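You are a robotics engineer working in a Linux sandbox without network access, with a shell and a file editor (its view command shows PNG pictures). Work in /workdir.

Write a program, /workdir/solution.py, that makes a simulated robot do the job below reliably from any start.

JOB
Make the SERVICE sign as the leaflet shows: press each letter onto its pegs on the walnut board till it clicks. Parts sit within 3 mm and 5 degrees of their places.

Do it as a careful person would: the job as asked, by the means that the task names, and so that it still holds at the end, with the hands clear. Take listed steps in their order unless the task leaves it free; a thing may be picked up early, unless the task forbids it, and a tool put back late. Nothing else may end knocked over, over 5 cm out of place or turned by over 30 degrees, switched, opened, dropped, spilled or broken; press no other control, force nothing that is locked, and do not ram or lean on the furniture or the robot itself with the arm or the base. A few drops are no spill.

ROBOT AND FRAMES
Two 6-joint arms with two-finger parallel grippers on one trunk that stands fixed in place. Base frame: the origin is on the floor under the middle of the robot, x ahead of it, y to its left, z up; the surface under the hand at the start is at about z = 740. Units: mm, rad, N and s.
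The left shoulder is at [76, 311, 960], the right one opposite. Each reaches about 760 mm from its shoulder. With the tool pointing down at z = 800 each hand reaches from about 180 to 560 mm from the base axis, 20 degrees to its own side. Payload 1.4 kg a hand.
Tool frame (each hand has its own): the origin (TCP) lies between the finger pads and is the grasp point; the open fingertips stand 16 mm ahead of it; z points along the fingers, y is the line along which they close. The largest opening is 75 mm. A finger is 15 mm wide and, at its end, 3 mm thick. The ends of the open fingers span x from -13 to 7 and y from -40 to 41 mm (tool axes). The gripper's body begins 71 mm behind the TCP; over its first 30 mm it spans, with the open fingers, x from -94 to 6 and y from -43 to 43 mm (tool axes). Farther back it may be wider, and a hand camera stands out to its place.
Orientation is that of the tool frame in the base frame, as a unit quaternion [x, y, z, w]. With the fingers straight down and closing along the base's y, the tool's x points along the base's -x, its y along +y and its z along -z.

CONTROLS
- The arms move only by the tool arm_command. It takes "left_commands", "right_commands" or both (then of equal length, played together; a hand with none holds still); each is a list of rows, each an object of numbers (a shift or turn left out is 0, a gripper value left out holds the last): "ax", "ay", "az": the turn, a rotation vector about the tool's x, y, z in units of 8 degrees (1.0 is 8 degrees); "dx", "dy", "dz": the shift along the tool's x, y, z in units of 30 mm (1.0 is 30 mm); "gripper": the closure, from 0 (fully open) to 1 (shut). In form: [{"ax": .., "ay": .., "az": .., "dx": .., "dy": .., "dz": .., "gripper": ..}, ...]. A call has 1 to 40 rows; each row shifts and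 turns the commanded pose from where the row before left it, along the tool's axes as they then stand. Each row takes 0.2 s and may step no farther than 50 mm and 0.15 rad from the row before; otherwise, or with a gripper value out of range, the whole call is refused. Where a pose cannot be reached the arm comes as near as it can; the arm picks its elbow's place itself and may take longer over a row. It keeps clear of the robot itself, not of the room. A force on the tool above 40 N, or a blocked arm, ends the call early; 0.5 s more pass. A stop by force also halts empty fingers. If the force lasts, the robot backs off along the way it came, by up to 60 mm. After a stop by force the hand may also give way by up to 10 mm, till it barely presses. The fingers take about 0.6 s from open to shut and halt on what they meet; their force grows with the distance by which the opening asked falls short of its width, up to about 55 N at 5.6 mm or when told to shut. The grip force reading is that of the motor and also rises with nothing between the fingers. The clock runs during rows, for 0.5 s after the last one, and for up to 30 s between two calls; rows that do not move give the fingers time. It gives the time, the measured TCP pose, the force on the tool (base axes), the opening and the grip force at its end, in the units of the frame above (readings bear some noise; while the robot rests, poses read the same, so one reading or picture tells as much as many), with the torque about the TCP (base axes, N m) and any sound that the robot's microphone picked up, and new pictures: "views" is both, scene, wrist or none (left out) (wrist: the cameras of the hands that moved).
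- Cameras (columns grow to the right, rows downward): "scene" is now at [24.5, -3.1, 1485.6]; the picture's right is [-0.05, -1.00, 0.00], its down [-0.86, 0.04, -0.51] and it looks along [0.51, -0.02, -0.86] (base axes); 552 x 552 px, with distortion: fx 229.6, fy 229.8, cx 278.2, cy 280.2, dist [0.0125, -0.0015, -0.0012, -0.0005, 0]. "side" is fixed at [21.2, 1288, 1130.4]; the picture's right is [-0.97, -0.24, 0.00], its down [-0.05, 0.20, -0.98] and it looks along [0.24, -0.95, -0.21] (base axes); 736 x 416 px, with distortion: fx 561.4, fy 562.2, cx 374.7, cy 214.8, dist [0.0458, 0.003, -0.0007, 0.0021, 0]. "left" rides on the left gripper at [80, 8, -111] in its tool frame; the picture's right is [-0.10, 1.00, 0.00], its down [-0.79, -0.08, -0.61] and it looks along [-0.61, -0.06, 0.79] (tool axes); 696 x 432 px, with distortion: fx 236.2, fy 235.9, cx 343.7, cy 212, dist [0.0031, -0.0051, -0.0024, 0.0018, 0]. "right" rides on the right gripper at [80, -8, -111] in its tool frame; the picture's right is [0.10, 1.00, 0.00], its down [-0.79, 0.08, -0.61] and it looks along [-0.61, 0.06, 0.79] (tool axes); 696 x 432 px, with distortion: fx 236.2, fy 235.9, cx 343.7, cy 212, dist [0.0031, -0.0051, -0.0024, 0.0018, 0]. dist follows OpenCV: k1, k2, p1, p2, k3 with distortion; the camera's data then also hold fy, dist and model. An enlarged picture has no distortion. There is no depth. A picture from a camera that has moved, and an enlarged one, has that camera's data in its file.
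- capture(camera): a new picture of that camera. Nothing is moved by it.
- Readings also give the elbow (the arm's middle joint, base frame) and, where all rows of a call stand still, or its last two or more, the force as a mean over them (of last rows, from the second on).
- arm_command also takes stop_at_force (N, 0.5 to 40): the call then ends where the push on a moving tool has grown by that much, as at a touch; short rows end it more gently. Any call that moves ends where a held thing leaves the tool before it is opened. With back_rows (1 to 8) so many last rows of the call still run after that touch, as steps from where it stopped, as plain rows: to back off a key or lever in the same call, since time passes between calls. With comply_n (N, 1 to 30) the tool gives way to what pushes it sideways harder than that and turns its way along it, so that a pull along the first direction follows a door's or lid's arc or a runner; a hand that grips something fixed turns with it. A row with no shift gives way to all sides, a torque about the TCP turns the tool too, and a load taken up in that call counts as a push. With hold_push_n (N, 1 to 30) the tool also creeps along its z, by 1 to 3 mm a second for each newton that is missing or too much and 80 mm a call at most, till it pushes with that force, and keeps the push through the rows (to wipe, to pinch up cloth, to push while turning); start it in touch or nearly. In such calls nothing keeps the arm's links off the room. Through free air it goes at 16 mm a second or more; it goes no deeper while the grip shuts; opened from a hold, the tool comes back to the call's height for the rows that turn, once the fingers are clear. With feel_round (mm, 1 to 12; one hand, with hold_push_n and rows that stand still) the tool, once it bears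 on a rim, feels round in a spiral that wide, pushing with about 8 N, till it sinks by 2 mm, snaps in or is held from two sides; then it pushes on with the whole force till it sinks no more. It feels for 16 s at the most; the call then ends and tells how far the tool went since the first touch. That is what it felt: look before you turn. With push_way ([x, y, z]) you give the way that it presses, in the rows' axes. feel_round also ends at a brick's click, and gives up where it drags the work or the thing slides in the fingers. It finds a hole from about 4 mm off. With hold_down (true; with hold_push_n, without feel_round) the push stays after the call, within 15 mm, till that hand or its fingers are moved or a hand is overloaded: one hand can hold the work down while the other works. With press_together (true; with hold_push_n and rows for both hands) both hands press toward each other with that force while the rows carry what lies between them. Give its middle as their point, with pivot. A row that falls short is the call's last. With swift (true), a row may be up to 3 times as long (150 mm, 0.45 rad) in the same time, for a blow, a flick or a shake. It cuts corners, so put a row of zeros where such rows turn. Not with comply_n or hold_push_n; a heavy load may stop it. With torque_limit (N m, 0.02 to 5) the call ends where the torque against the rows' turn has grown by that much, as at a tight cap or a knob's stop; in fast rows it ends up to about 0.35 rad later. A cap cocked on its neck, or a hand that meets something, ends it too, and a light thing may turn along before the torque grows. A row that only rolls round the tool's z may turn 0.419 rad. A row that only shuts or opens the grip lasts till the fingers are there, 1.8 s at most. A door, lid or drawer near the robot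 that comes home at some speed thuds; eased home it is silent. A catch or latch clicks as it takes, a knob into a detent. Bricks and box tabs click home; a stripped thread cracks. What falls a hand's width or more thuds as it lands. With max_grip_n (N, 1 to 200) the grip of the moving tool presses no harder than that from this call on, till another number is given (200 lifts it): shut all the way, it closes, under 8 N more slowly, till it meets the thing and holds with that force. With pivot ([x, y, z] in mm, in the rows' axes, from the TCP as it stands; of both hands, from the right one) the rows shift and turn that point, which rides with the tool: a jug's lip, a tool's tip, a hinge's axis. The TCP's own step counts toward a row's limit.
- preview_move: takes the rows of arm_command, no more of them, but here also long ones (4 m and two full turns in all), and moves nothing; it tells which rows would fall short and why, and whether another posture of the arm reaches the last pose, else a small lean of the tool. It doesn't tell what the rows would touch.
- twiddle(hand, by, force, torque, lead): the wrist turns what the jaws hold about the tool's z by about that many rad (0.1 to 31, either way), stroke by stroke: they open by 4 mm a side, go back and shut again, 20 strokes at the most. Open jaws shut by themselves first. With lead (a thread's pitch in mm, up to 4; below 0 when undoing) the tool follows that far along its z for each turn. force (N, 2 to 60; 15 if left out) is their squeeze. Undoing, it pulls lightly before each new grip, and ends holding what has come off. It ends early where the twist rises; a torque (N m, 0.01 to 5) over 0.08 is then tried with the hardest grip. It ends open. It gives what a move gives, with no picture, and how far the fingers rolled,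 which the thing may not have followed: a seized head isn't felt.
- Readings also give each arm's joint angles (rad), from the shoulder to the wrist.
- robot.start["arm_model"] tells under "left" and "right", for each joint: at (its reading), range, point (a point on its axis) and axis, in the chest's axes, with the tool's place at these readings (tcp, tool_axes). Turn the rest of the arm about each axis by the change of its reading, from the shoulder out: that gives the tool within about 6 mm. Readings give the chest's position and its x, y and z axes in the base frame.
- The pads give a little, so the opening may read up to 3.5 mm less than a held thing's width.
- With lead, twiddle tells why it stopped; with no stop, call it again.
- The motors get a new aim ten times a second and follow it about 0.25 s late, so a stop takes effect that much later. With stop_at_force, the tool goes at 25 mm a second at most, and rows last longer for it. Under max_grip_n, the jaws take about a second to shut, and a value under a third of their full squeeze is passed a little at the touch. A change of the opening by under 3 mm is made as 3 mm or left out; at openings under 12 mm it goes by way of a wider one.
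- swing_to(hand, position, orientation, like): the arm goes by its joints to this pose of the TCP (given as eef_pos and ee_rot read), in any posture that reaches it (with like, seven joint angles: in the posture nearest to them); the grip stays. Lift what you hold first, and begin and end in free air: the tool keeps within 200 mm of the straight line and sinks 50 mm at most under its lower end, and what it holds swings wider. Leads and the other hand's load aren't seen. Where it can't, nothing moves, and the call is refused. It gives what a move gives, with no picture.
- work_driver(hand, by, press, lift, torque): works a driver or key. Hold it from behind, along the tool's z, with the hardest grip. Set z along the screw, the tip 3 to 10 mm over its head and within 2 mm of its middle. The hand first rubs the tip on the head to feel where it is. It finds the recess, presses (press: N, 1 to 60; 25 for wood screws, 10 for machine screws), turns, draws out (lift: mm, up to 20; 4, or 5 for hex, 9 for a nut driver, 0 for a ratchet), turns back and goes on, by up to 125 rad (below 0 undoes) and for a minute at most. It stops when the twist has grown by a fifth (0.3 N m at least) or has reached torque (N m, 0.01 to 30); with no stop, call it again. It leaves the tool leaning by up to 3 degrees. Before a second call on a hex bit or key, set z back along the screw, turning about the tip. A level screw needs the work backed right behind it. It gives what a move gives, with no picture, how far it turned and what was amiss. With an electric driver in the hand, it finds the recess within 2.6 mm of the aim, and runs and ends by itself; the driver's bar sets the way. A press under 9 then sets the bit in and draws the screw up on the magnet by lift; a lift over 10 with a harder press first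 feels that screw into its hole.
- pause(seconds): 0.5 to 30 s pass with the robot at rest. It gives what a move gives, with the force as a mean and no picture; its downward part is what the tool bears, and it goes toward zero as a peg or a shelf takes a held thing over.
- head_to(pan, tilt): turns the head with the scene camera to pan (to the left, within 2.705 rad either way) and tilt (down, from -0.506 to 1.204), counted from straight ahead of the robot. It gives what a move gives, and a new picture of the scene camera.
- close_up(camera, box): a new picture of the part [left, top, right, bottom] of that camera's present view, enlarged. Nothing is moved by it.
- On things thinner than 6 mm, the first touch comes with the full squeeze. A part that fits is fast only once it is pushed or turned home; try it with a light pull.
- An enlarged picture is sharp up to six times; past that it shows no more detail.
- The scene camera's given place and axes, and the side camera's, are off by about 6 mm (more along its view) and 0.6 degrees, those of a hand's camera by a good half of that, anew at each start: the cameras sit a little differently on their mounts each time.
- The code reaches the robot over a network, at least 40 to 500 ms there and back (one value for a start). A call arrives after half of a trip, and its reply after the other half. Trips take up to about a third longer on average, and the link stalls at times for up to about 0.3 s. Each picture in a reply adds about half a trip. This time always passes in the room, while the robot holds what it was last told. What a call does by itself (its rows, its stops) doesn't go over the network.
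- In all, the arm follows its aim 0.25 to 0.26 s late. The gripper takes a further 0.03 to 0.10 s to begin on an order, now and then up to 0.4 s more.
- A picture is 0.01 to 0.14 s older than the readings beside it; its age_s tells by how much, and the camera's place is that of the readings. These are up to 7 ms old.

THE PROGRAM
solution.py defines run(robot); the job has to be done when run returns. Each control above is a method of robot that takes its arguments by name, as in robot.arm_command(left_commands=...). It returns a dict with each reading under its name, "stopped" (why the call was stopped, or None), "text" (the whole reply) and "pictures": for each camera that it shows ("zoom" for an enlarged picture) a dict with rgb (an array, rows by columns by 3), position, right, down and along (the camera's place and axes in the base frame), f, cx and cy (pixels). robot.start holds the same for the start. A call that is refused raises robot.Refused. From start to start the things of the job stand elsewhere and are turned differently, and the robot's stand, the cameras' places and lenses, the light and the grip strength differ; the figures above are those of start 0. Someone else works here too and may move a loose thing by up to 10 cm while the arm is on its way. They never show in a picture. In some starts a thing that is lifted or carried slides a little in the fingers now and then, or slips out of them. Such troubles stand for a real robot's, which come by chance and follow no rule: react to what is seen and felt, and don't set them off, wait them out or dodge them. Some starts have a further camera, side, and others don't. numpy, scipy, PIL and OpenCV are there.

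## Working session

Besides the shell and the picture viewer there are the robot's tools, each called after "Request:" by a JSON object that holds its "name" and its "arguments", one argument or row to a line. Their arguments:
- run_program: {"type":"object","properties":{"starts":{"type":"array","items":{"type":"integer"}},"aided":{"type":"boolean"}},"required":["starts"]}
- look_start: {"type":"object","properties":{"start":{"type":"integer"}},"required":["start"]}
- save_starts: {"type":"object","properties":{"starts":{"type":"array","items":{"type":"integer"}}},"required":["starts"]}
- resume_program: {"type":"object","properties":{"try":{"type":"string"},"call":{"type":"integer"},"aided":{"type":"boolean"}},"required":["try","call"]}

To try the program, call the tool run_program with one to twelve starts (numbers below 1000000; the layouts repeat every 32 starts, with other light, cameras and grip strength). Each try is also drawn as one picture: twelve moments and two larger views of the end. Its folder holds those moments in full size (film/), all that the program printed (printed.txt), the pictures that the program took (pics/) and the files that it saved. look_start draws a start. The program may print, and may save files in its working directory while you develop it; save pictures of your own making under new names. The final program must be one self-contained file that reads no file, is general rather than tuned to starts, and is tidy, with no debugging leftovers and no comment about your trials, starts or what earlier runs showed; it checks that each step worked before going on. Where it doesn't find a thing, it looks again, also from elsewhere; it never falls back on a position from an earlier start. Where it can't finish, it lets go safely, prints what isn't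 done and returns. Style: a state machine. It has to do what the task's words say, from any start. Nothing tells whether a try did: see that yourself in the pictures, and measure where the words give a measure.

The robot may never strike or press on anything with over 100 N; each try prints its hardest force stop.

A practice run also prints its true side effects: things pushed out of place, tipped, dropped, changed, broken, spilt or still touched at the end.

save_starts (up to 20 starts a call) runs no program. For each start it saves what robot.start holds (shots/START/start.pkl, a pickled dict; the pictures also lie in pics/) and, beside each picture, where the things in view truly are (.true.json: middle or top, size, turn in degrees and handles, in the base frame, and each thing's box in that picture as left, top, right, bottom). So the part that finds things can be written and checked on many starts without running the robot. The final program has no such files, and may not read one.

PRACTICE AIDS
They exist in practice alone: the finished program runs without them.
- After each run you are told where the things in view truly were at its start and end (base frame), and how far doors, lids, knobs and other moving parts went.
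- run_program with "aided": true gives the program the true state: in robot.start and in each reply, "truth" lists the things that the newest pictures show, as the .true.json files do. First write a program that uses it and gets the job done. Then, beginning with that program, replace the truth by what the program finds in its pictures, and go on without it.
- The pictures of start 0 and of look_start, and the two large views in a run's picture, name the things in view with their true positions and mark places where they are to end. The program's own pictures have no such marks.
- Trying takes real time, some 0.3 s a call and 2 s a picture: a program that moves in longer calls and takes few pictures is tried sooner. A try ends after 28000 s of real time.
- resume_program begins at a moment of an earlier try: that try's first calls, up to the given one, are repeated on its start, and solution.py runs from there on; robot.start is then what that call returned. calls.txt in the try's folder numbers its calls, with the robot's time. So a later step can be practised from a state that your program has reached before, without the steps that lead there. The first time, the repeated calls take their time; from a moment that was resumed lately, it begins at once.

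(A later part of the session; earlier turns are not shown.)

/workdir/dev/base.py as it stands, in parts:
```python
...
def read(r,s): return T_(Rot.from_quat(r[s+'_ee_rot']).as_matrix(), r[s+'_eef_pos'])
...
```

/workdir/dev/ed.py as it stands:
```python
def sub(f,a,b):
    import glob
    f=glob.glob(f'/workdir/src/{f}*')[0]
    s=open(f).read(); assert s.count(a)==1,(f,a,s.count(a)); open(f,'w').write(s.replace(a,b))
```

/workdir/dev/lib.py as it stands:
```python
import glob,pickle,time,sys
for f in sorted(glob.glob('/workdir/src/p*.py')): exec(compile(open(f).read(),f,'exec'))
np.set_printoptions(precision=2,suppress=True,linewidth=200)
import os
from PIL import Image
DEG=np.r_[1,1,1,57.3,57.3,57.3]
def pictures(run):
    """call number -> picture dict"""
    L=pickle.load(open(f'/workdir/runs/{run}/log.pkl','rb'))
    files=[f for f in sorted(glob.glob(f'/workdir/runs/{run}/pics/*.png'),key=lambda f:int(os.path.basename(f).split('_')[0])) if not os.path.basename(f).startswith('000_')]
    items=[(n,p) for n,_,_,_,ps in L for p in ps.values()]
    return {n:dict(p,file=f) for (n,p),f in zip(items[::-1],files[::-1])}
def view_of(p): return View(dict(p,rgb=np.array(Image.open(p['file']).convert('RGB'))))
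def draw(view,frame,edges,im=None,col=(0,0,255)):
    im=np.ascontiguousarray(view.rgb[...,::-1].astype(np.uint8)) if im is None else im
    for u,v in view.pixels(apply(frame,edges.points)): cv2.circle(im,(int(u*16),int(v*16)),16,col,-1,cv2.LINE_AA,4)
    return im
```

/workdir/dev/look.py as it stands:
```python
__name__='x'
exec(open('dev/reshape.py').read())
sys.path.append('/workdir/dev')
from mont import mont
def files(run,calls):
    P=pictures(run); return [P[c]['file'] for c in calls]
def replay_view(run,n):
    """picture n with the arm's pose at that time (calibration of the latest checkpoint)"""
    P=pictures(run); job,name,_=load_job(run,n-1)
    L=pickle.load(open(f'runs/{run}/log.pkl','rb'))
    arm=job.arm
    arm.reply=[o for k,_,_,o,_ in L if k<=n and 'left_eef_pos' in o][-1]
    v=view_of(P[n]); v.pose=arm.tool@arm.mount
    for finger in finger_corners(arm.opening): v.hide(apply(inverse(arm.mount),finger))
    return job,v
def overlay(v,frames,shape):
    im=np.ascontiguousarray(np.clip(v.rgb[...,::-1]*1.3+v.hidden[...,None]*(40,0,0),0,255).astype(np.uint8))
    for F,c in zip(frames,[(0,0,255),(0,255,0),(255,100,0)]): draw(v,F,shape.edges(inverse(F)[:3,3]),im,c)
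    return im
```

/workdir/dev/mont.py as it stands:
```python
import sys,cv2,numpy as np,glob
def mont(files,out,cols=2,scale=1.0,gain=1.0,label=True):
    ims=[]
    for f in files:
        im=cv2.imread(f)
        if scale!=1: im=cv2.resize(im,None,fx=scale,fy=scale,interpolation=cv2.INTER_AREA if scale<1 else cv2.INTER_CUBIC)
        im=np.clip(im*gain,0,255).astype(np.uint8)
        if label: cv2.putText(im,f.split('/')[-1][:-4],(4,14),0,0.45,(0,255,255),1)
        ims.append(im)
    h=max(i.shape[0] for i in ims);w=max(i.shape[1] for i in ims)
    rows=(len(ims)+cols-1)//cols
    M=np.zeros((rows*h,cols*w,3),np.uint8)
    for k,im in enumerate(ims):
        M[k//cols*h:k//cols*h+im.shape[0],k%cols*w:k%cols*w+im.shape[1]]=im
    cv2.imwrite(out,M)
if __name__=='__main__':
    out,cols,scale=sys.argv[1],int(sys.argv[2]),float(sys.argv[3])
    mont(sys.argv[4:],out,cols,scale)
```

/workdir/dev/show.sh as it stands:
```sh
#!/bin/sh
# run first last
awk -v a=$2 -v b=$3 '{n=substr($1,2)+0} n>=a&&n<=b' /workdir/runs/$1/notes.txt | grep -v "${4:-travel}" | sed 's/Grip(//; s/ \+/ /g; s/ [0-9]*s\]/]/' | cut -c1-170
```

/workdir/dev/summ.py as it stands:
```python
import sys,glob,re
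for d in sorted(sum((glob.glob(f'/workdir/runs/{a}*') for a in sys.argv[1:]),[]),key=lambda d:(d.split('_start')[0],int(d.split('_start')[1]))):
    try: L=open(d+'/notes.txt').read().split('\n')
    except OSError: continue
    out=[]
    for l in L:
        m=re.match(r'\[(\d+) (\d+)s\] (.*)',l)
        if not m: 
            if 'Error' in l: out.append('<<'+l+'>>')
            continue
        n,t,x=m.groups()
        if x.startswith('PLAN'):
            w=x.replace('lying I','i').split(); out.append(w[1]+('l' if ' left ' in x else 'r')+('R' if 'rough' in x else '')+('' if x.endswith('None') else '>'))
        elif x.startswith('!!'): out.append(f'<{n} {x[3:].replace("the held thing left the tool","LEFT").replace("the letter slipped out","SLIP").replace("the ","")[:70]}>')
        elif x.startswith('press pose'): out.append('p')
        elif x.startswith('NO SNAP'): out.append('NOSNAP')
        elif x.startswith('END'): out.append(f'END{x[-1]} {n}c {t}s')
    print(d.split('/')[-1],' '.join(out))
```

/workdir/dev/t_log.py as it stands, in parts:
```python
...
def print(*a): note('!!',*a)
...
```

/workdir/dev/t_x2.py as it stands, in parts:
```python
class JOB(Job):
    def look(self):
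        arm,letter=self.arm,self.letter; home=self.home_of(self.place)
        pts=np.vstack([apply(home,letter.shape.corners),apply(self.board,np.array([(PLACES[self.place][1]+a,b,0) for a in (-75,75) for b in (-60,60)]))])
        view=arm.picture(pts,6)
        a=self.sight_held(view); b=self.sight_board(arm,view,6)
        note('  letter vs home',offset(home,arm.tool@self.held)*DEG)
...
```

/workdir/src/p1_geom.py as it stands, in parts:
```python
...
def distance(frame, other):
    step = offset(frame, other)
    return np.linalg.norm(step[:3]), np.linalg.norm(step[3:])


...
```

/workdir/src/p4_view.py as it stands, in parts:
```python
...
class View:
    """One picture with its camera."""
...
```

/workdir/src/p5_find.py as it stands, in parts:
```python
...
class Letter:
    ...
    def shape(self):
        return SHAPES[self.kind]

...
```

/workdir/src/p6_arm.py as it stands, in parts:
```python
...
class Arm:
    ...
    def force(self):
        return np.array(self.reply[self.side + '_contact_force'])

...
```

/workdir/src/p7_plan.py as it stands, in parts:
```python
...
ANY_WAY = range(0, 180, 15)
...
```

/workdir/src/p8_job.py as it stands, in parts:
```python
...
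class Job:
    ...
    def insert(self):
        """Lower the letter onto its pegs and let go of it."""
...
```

View /workdir/view/a.png

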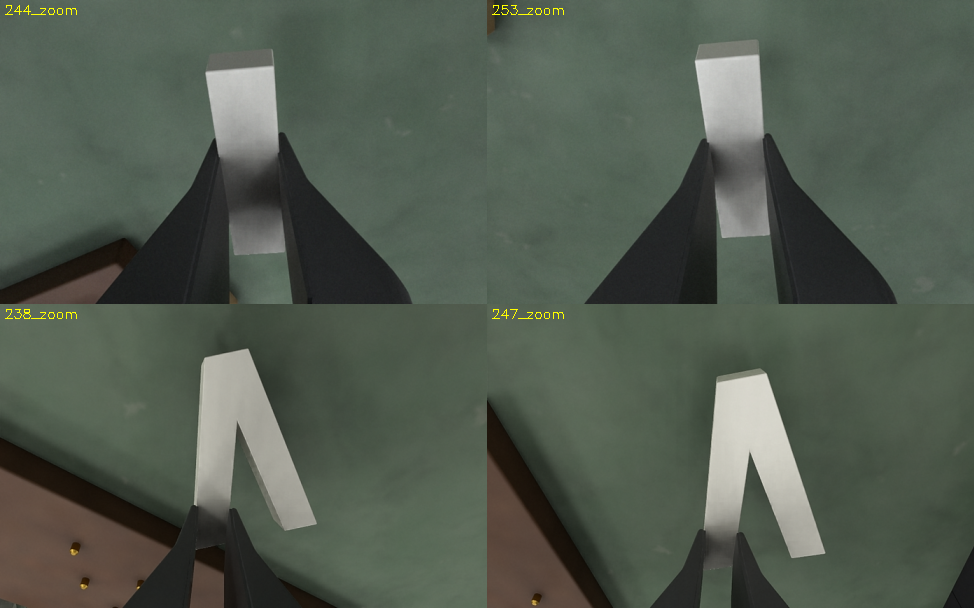

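```bash
cd /workdir && cat > /tmp/g.py <<'EOF'
exec(open('dev/look.py').read())
P=pictures('037_start114'); print([k for k in sorted(P) if k>425])
mont(files('037_start114',[442,454,456]) if 454 in P else files('037_start114',[442,453,455,457]),'view/a.png',2,0.8)
EOF
python3 /tmp/g.py; dev/show.sh 037_start187 169 199 "arch\|travel" | cut -c1-120;  dev/show.sh 037_start187 391 410 "arch\|travel\|sink" | cut -c1-120
```

```text
[426, 428, 431, 433, 435, 437, 439, 440, 441, 442, 444, 446, 448, 450, 453, 455, 457, 459]
[169] letter R 1.0 0.96 [-0.46 -1.35 -2.85 0.05 -0.02 0.26]
[169] board 0.91 [-0.65 -2.09 -1.86 -0.17 -0.2 0.24]
[169] INSPECT R [0.25 0.86 0.38 0.2 0.16 0.02] False
[169] press pose 27.999999999999996 (np.float64(23.207710801463435), np.float64(0.009982730178197365))
[172] sink [ 1.1 -0.29 11.6 ] [-0.3 -0.4 0.4]
[173] sink [-0.25 -0.2 7.16] [1.9 1.4 0.1]
[174] sink [ 1.13 -1.15 4.58] [-0.1 -0.1 1.2]
[175] sink [0.57 0.27 4.8 ] [1.1 0.6 2.2]
[176] sink [0.75 0.16 4.3 ] [0.4 0.1 4.1]
[177] press 12.0 [533.06 -3.11 797.73] [-0.6 -0.6 15.5]
[178] press 16.0 [532.45 -3.71 796.15] [-0.6 -0.1 19.4]
[179] press 20.0 [530.33 -5.71 793.23] [-1.5 0.4 22.9]
[183] letter R 1.0 0.96 [-0.06 2.03 1.26 0.09 0.09 -0.65]
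[183] board 0.92 [ 0.51 1.85 1.06 0.14 0.14 -0.12]
[183] INSPECT R [-0.35 1.07 0.45 0.19 0.13 -0.51] False
[183] press pose 27.999999999999996 (np.float64(22.090789343176425), np.float64(0.015280037574417942))
[186] sink [-0.55 0.4 8.56] [-0.2 0.3 1. ]
[187] sink [ 2.6 1.69 10.17] [ 1.9 1.4 -0.4]
[188] sink [0.28 0.17 5.97] [1. 0.7 0.8]
[189] sink [-0.23 -0.44 4.67] [0.6 0.1 0.2]
[190] sink [-0.23 0.15 3.45] [-1.1 -0.3 -0.4]
[191] sink [-0.43 0.95 2.84] [-2.5 -1.8 2.1]
[192] sink [-0.04 0.45 3.15] [-0.4 -0.6 2.8]
[193] press 12.0 [532.45 -3.84 795.99] [-1.9 -1.1 14.1]
[194] press 16.0 [532.15 -4.24 795.1 ] [-1.4 -0.3 18.6]
[195] press 20.0 [530.12 -5.65 792.39] [-2.3 -0.5 23.4]
[199] letter R 1.0 0.96 [ 0.28 0.34 -0.05 0.04 0.07 -0.19]
[199] board 0.9 [ 0.26 0.31 -0.1 0.06 0.09 -0.05]
[199] INSPECT R [-0.35 1.1 0.39 0.19 0.14 -0.65] False
[199] press pose 27.999999999999996 (np.float64(23.129245215412723), np.float64(0.013252446707359151))
[391] letter R 1.0 0.96 [ 0.83 1.17 -1.05 0.04 -0.13 -0.5 ]
[391] board 0.89 [ 1.36 0.55 -0.97 0.09 -0.08 -0.14]
[391] INSPECT R [-0.32 1.12 0.35 0.21 0.13 0.13] False
[391] press pose 27.999999999999996 (np.float64(20.118229837370954), np.float64(0.009092943562824295))
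[400] press 12.0 [532.87 -4.16 795.92] [-4.1 -0.6 13.9]
[401] press 16.0 [531.87 -4.27 794.84] [-2. 0.1 18.6]
[402] press 20.0 [530.16 -5.28 792.33] [-1.3 -0.9 23. ]
[403] >> None ['heard: snap']
[403] press 24.0 [528.06 -7.1 789.93] [-2.6 -0.5 26.6]
[407] letter R 1.0 0.96 [ 0.41 0.24 -0.06 -0. 0.08 -0.64]
[407] board 0.91 [ 0.14 0.54 0.99 0.03 0.08 -0.03]
[407] INSPECT R [-0.04 0.79 -0.72 0.18 0.14 -0.47] True
[407] PLAN V [ 353.19 -527.55 759. ] 1.51 right x=16.8, y=24, degrees=-14.7, width=14, style='snug', gap=4.5) True 20 No
[409] letter V 0.94 0.97 [ 5.06 4.49 -0.05 0.56 -1.03 -0.47]
```

View /workdir/view/a.png

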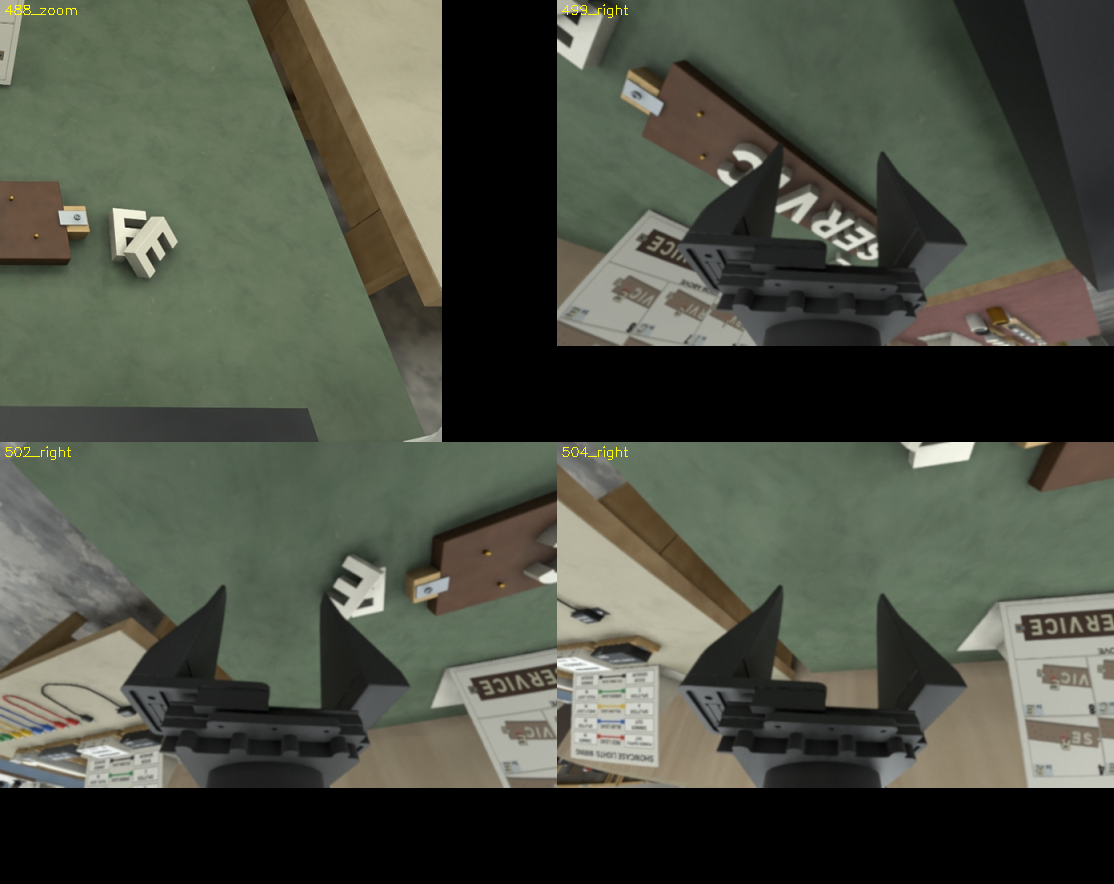

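```bash
cd /workdir && cat > dev/presses.py <<'EOF'
import sys,glob,re,numpy as np,collections
R=[]
for d in sorted(sum((glob.glob(f'/workdir/runs/{a}*') for a in sys.argv[1:]),[])):
    try: L=open(d+'/notes.txt').read().split('\n')
    except OSError: continue
    cur=None;kind=None;last=None
    for l in L:
        x=l.split('] ',1)[-1]
        if x.startswith('INSPECT'):
            if cur: R.append(cur); cur=None
            kind=x.split()[1]
        elif x.startswith('press pose'): cur=dict(run=d.split('/')[-1],kind=kind,pitch=round(float(x.split()[2])),steps=[],snap=False,call=l.split()[0][1:])
        elif x.startswith('   press') and cur: cur['steps'].append([float(v) for v in re.findall(r'-?\d+\.?\d*',x)])
        elif 'snap' in x and '>>' in x and cur: cur['snap']=True
by=collections.defaultdict(list)
for r in R:
    if r['steps']: by[r['kind'],r['snap']].append(r)
for k in sorted(by):
    f=[r['steps'][-1][6] for r in by[k]]; print(k,len(f),'force pct',np.percentile(f,[0,25,50,75,100]).round(0))
for r in R:
    if not r['snap'] and r['steps']:
        s=np.array(r['steps']); print(r['run'],r['call'],r['kind'],r['pitch'],'F',s[:,6].round().astype(int).tolist(),'d',np.linalg.norm(np.diff(s[:,1:4],axis=0),axis=1).round(1).tolist())
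EOF
python3 dev/presses.py 029 036 037 | grep -v "029_start8[135]\|start187 [23]" | cut -c1-170
```

```text
('C', True) 36 force pct [13. 18. 18. 19. 22.]
('E', False) 26 force pct [27. 28. 29. 29. 33.]
('E', True) 69 force pct [13. 17. 18. 20. 22.]
('I', True) 36 force pct [11. 14. 14. 16. 19.]
('R', False) 26 force pct [22. 23. 24. 26. 34.]
('R', True) 36 force pct [18. 22. 26. 27. 29.]
('S', False) 38 force pct [27. 28. 29. 31. 35.]
('S', True) 36 force pct [16. 19. 19. 21. 23.]
('V', False) 23 force pct [27. 29. 29. 30. 30.]
('V', True) 36 force pct [17. 18. 20. 22. 24.]
036_start104 162 R 10 F [12, 15, 21, 24, 29] d [1.8, 0.6, 3.4, 1.0]
036_start107 195 R 10 F [15, 19, 22, 26, 26] d [1.1, 0.9, 3.0, 2.9]
036_start108 204 R 10 F [13, 15, 20, 22] d [1.6, 1.1, 3.0]
036_start109 133 R 10 F [12, 18, 24, 26, 28, 30] d [1.3, 2.2, 1.9, 1.6, 3.6]
036_start109 150 R 10 F [14, 19, 23, 26, 28, 30] d [0.9, 1.4, 2.8, 1.3, 3.7]
036_start91 151 R 28 F [12, 17, 21, 26] d [2.2, 2.0, 3.4]
036_start91 168 R 28 F [16, 20, 23] d [1.1, 4.1]
036_start91 185 R 28 F [13, 19, 24] d [1.9, 4.2]
037_start110 143 R 10 F [13, 17, 20, 26] d [2.3, 1.8, 3.0]
037_start115 178 R 20 F [13, 18, 22] d [1.5, 4.2]
037_start116 118 E 10 F [14, 19, 21, 26, 28, 29] d [1.8, 1.0, 1.8, 2.6, 5.3]
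037_start117 208 R 10 F [13, 17, 22, 26] d [1.2, 1.8, 3.1]
037_start155 140 R 28 F [14, 19, 24] d [1.7, 3.2]
037_start187 169 R 28 F [16, 19, 23] d [1.8, 4.1]
037_start187 183 R 28 F [14, 19, 23] d [1.0, 3.7]
037_start187 199 R 28 F [15, 20, 24] d [2.3, 4.1]
```

```bash
cd /workdir && cat >> dev/presses.py <<'EOF'
if 'R' in sys.argv:
  import pickle
  for r in R:
    if r['kind']=='R' and r['steps'] and r['snap']:
        s=np.array(r['steps']); print('OK',r['run'],r['call'],r['pitch'],'F',s[:,6].round().astype(int).tolist(),'xy',s[0,1:3].round(),s[-1,4:6])
EOF
python3 dev/presses.py 024 025 026 029 036 037 R | grep "^OK" | sort -k4,4n | cut -c4-120 | awk '{printf "%s;  ", $0} NR%2==0{print ""}' | sed 's/start//g; s/  */ /g'
```

```text
024_4 212 10 F [10, 16, 17, 22] xy [488. -62.] [-0.8 0.6]; 024_67 191 10 F [16, 19, 23] xy [488. 89.] [-0.6 -0.1]; 
024_69 207 10 F [14, 20, 22] xy [485. -55.] [-2.4 0.3]; 024_70 137 10 F [15, 18, 22] xy [439. 38.] [0.6 0.6]; 
024_72 160 10 F [14, 19, 23] xy [445. -61.] [-0.7 0. ]; 024_74 162 10 F [14, 20, 23] xy [432. 91.] [-1. 0.8]; 
024_75 184 10 F [15, 19, 23] xy [439. -51.] [-0.6 0.1]; 024_76 156 10 F [13, 17, 21] xy [443. -53.] [0.7 0.1]; 
024_77 128 10 F [15, 19, 23] xy [441. -56.] [-1.2 -1. ]; 024_78 143 10 F [13, 15, 21] xy [487. -13.] [1.6 0.8]; 
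024_9 135 10 F [16, 19, 22] xy [442. -7.] [0.1 0.8]; 025_79 138 10 F [13, 18, 21] xy [437. -54.] [0.4 0.4]; 
025_80 203 10 F [14, 18] xy [439. 93.] [-1.7 0. ]; 025_82 178 10 F [14, 19, 23] xy [434. 46.] [0.3 0.2]; 
025_84 160 10 F [14, 19, 23] xy [436. -64.] [0.9 0. ]; 025_85 219 10 F [15, 20, 22] xy [485. 89.] [ 0.4 -0.5]; 
025_86 138 10 F [15, 18, 23] xy [446. -6.] [ 0.1 -0.8]; 025_87 147 10 F [12, 16, 20, 24] xy [486. 45.] [ 0.5 -0.6]; 
025_88 174 10 F [10, 16, 19, 23] xy [481. 141.] [0.5 0.6]; 025_89 132 10 F [14, 19, 23] xy [437. -10.] [-1.4 -1.5]; 
025_90 187 10 F [15, 19] xy [442. 89.] [-1. 1.2]; 026_92 296 10 F [12, 17, 21] xy [494. 39.] [ 0.9 -1.6]; 
026_93 265 10 F [14, 19, 22] xy [490. -55.] [ 1.1 -0.2]; 026_96 169 10 F [14, 17] xy [437. -2.] [-1.2 0.3]; 
026_97 184 10 F [13, 20, 24] xy [ 438. -103.] [-1. -1.]; 029_69 182 10 F [15, 18, 22] xy [484. -57.] [-1.3 -0.7]; 
029_76 162 10 F [14, 18, 22] xy [444. -53.] [1.3 1.2]; 029_78 253 10 F [14, 16, 20] xy [486. -15.] [2.2 0.7]; 
029_80 198 10 F [14, 19] xy [439. 92.] [0. 0.3]; 029_81 209 10 F [13, 18] xy [439. -10.] [ 0.9 -2.4]; 
029_84 154 10 F [14, 18, 23, 26] xy [438. -64.] [0.6 0.3]; 029_85 190 10 F [13, 18, 22] xy [484. 89.] [-0.6 -0.2]; 
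029_92 260 10 F [14, 19, 21] xy [495. 38.] [1.6 0.3]; 029_93 241 10 F [13, 18, 22] xy [490. -54.] [0. 0.4]; 
029_97 178 10 F [16, 21, 25] xy [ 441. -103.] [-0.1 -1.2]; 036_100 217 10 F [14, 18, 21, 26] xy [492. -58.] [-1.2 -0.7]; 
036_101 160 10 F [15, 20, 24, 26, 28] xy [490. -58.] [-0.8 -0.3]; 036_102 173 10 F [13, 16, 21, 25, 29] xy [440. 43.] [1.1 0.8]; 
036_104 178 10 F [14, 18, 22, 25] xy [442. -55.] [ 0. -0.2]; 036_105 133 10 F [14, 19, 23, 26] xy [446. -10.] [-1.2 -0.6]; 
036_106 161 10 F [16, 21, 24, 27, 28] xy [437. 93.] [0. 0.5]; 036_107 213 10 F [16, 20, 22, 26] xy [432. -46.] [-1.1 0.4]; 
036_108 218 10 F [14, 18, 22, 25] xy [437. -60.] [1.6 0.9]; 036_109 168 10 F [16, 20, 24, 28] xy [437. -54.] [-0.6 -0.6]; 
037_110 158 10 F [14, 19, 21, 26] xy [495. -6.] [0.3 1.3]; 037_111 149 10 F [13, 18, 24, 26, 27] xy [436. -57.] [0.4 0.1]; 
037_112 190 10 F [15, 20, 24, 28] xy [430. 98.] [0. 0.7]; 037_114 163 10 F [16, 20, 22, 28] xy [431. 40.] [-0.9 1.2]; 
037_116 210 10 F [14, 19, 23, 26, 28] xy [438. -53.] [-1.4 0.3]; 037_117 224 10 F [13, 18, 22, 26] xy [487. 90.] [ 0.2 -0.4]; 
037_118 140 10 F [13, 18, 22, 25] xy [436. -1.] [ 0.1 -0.5]; 037_119 179 10 F [15, 18, 21, 27, 28] xy [490. 44.] [-1.8 -1. ]; 
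024_71 154 20 F [15, 18, 22] xy [435. 95.] [0. 0.2]; 025_81 185 20 F [15, 20] xy [436. -12.] [-2.7 -1.4]; 
025_83 160 20 F [12, 17] xy [440. 87.] [-1.5 0.1]; 026_94 209 20 F [15, 17] xy [480. 47.] [-2.2 2.1]; 
026_95 146 20 F [13, 16, 20, 24] xy [482. -2.] [-0.1 -0.5]; 026_98 161 20 F [16, 19, 24] xy [439. 37.] [-0.6 -0.5]; 
029_83 159 20 F [15, 17, 22] xy [440. 88.] [ 0. -0.8]; 029_94 289 20 F [15, 18] xy [481. 48.] [-1.3 1.3]; 
036_103 170 20 F [14, 17, 22, 25] xy [435. 95.] [1.2 1.3]; 037_113 189 20 F [16, 20, 24, 28, 28] xy [430. -0.] [-2.1 -1.4]; 
037_115 192 20 F [13, 16, 20] xy [432. 97.] [-1.6 0.8]; 026_91 147 28 F [13, 20] xy [536. 3.] [-1. 0.2]; 
036_123 157 28 F [14, 19, 22, 26] xy [531. -6.] [-2.1 -0.2]; 036_91 201 28 F [17, 19, 22, 27] xy [536. 6.] [-2.7 -1.6]; 
037_155 157 28 F [12, 19, 23, 26] xy [530. -8.] [-2.4 -0.8]; 037_187 391 28 F [14, 19, 23, 27] xy [533. -4.] [-2.6 -0.5]; 
```

```bash
cd /workdir && grep -A2 "^PRESSES" src_028/p7_plan.py src_023/p7_plan.py; grep -A14 "def press(self, point" src_028/p6_arm.py; for r in 029_start69 029_start76 029_start85 036_start102 036_start104 037_start111; do grep "INSPECT R" runs/$r/notes.txt | head -3 | cut -c1-90; grep -A1 "INSPECT R" runs/$r/notes.txt | grep "press pose" | head -1; done
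```

```text
src_028/p7_plan.py:PRESSES = {'S': (0, 0, ANY_WAY, 0), 'E': (-1, 0, ANY_WAY, 0), 'R': (-12, -2, ANY_WAY, 0), 'V': (0, 13, [0], 25),
src_028/p7_plan.py-           'I': (0, 0, ANY_WAY, 0), 'C': (-11, -19, ANY_WAY, 0)}
src_028/p7_plan.py-
--
src_023/p7_plan.py:PRESSES = {'S': (0, 0, ANY_WAY, 0), 'E': (-1, 0, ANY_WAY, 0), 'R': (-12, -2, ANY_WAY, 0), 'V': (0, 13, [0], 25),
src_023/p7_plan.py-           'I': (0, 0, ANY_WAY, 0), 'C': (-11, -19, ANY_WAY, 0)}
src_023/p7_plan.py-
    def press(self, point):
        """Push straight down with a point of the tool, harder and harder till something snaps, and ease off."""
        rest, load = self.kin.joints(self.aim)[0], 0.0
        give = self.give(self.kin.joints(self.reading)[0], point)
        while not self.snapped and self.force[2] < 32 and load < 50:
            more = np.clip(34 - self.force[2], 2, 12 if load < 12 else 4)
            self.follow(self.kin.forward(rest + np.outer(load + more * eased(3), give)), lag=200)
            load += more
            note('   press', round(load, 1), self.tool[:3, 3], self.force)
        self.follow(self.kin.forward(rest + np.outer(load * (1 - eased(8)), give)))


[182 296s] INSPECT R [ 0.18  0.48  0.9   0.08 -0.   -0.16] False
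[198 315s] INSPECT R [-0.02  0.14 -0.28  0.07  0.04 -0.17] True
[182 296s] press pose 10.000000000000012 (np.float64(15.908911907704981), np.float64(0.012178896585496493))
[162 263s] INSPECT R [ 0.25  0.57  0.56  0.14  0.17 -0.32] False
[176 280s] INSPECT R [-0.08  0.41 -0.66  0.11  0.19 -0.27] True
[162 263s] press pose 10.000000000000012 (np.float64(18.230584259598736), np.float64(0.11203654553808659))
[190 286s] INSPECT R [-0.4  -0.03  0.82  0.14  0.26  0.22] False
[206 304s] INSPECT R [-0.    0.05 -0.34  0.14  0.24  0.1 ] True
[190 286s] press pose 10.000000000000012 (np.float64(13.836189785984688), np.float64(0.008948594288007846))
[173 268s] INSPECT R [-0.39  0.27  0.65  0.2   0.11  0.35] False
[188 288s] INSPECT R [-0.15  0.41 -0.53  0.15  0.07 -0.  ] True
[173 268s] press pose 10.000000000000012 (np.float64(17.506125400720514), np.float64(0.17118464030801778))
[162 245s] INSPECT R [-0.42 -0.    0.85 -0.    0.27  0.27] False
[178 264s] INSPECT R [-0.35  0.06  0.76 -0.01  0.36  0.38] False
[194 283s] INSPECT R [-0.1   0.21 -0.41  0.05  0.33  0.18] True
[162 245s] press pose 10.000000000000012 (np.float64(18.795398886954004), np.float64(0.18067539583707237))
[149 238s] INSPECT R [ 0.15 -0.19  0.85  0.07 -0.02 -0.42] False
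[166 259s] INSPECT R [-0.13  0.13 -0.44  0.02  0.08 -0.44] True
[149 238s] press pose 10.000000000000012 (np.float64(22.52696107316209), np.float64(0.38328008508788447))
```

```bash
cd /workdir && python3 - <<'EOF'
import sys; sys.path.insert(0,'/workdir/dev')
from ed import sub
sub('p7',"'R': (-15, -3, ANY_WAY, 0)","'R': (-10, -3, ANY_WAY, 0)")
sub('p6','''        while 'snap' not in self.sounds and self.force[2] < 30 and load < 44 and distance(touch, self.reading)[0] < 9:
''','''        while 'snap' not in self.sounds and self.force[2] < 30 and load < 44:
            if distance(touch, self.reading)[0] > (9 if self.force[2] > 25 else 13):
                break
''')
EOF
ls runs/037_start114 | grep -v "^ck_"; python3 dev/summ.py 022 023 024 025 026 027 028 | grep -v "END7" | cut -c1-260 | head -30
```

```text
calls.txt
film
film.png
log.pkl
notes.txt
pics
printed.txt
solution.py
023_start4 SrR> Sl <59 approach: S is not where it was> Sl p El p Rr> Rr p Vr <288 insert: V does not go onto its pegs> Vr p Il> <387 grasp: fingers did not close on I> Il> <407 grasp: fingers did not close on I> Il> <427 grasp: fingers did not close on I> Il>
026_start91 Sl p El p Rr p Vr p il> il Il> Ir p Cr p <387 choose: no hand can get at E> <392 choose: no hand can get at E> <396 choose: no hand can get at E> <400 choose: no hand can get at E> <404 choose: no hand can get at E> <408 choose: no hand can get at 
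027_start83 <357 grasp: fingers do not get down beside lying I> END4 359c 608s
028_start76 <27 first: right arm: it fell short> Sl p Er p Rr <143 grasp: right arm: SLIP> Rr p Vr> <193 approach: V is not where it was> Vr <209 grasp: fingers do not get down beside V> Vr p il> il Il> Ir Ir p Cl> <388 set_down: left arm: SLIP> Cr p Er> <447 
028_start97 <27 first: right arm: it fell short> Sr> Sl p El p Rr p Vr p ir Ir p Cl> Cr <343 align: right arm: SLIP> Cr <419 insert: C does not go onto its pegs> Cr <506 insert: C does not go onto its pegs> Cr <593 insert: C does not go onto its pegs> Cr <681 
```

```bash
cd /workdir && cat > dev/drops.py <<'EOF'
exec(open('dev/lib.py').read())
def load_drops(run):
    board,leaflet,dropped,rec=pickle.load(open(f'runs/{run}/drops.pkl','rb')); out=[]
    for tag,p,h in rec:
        v=View(p); v.hidden=np.float32(h); out.append((tag,v))
    return board,leaflet,dropped,out
def tile(ims,cols,size=220):
    rows=(len(ims)+cols-1)//cols; M=np.zeros((rows*size,cols*size,3),np.uint8)
    for k,im in enumerate(ims):
        s=size/max(im.shape[:2]); im=cv2.resize(im,None,fx=s,fy=s,interpolation=cv2.INTER_AREA)[:size,:size]
        M[k//cols*size:k//cols*size+im.shape[0],k%cols*size:k%cols*size+im.shape[1]]=im
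    return M
def bgr(v): return np.ascontiguousarray(np.clip(v.rgb[...,::-1]*1.15,0,255).astype(np.uint8))
EOF
cat > /tmp/g.py <<'EOF'
exec(open('dev/drops.py').read())
ims=[]
for n in (1,3,5):
    board,leaflet,dropped,rec=load_drops(f'031_start{n}'); print(n,[(d[0],d[1]) for d in dropped])
    for i in range(len(dropped)):
        vs=[v for t,v in rec if t in (('zoom',i),('hand',i))]
        ims+=[bgr(v) for v in vs]+[np.zeros((9,9,3),np.uint8)]*(3-len(vs))
cv2.imwrite('view/a.png',tile(ims,6,200))
EOF
python3 /tmp/g.py
```

```text
1 [('S', 'stand'), ('E', 'board'), ('R', 'lean'), ('V', 'lean'), ('C', 'stand')]
3 [('S', 'lean'), ('E', 'stand'), ('R', 'flip'), ('V', 'stand'), ('C', 'lean')]
5 [('S', 'stand'), ('E', 'lean'), ('R', 'stand'), ('V', 'lean'), ('C', 'stand')]
```

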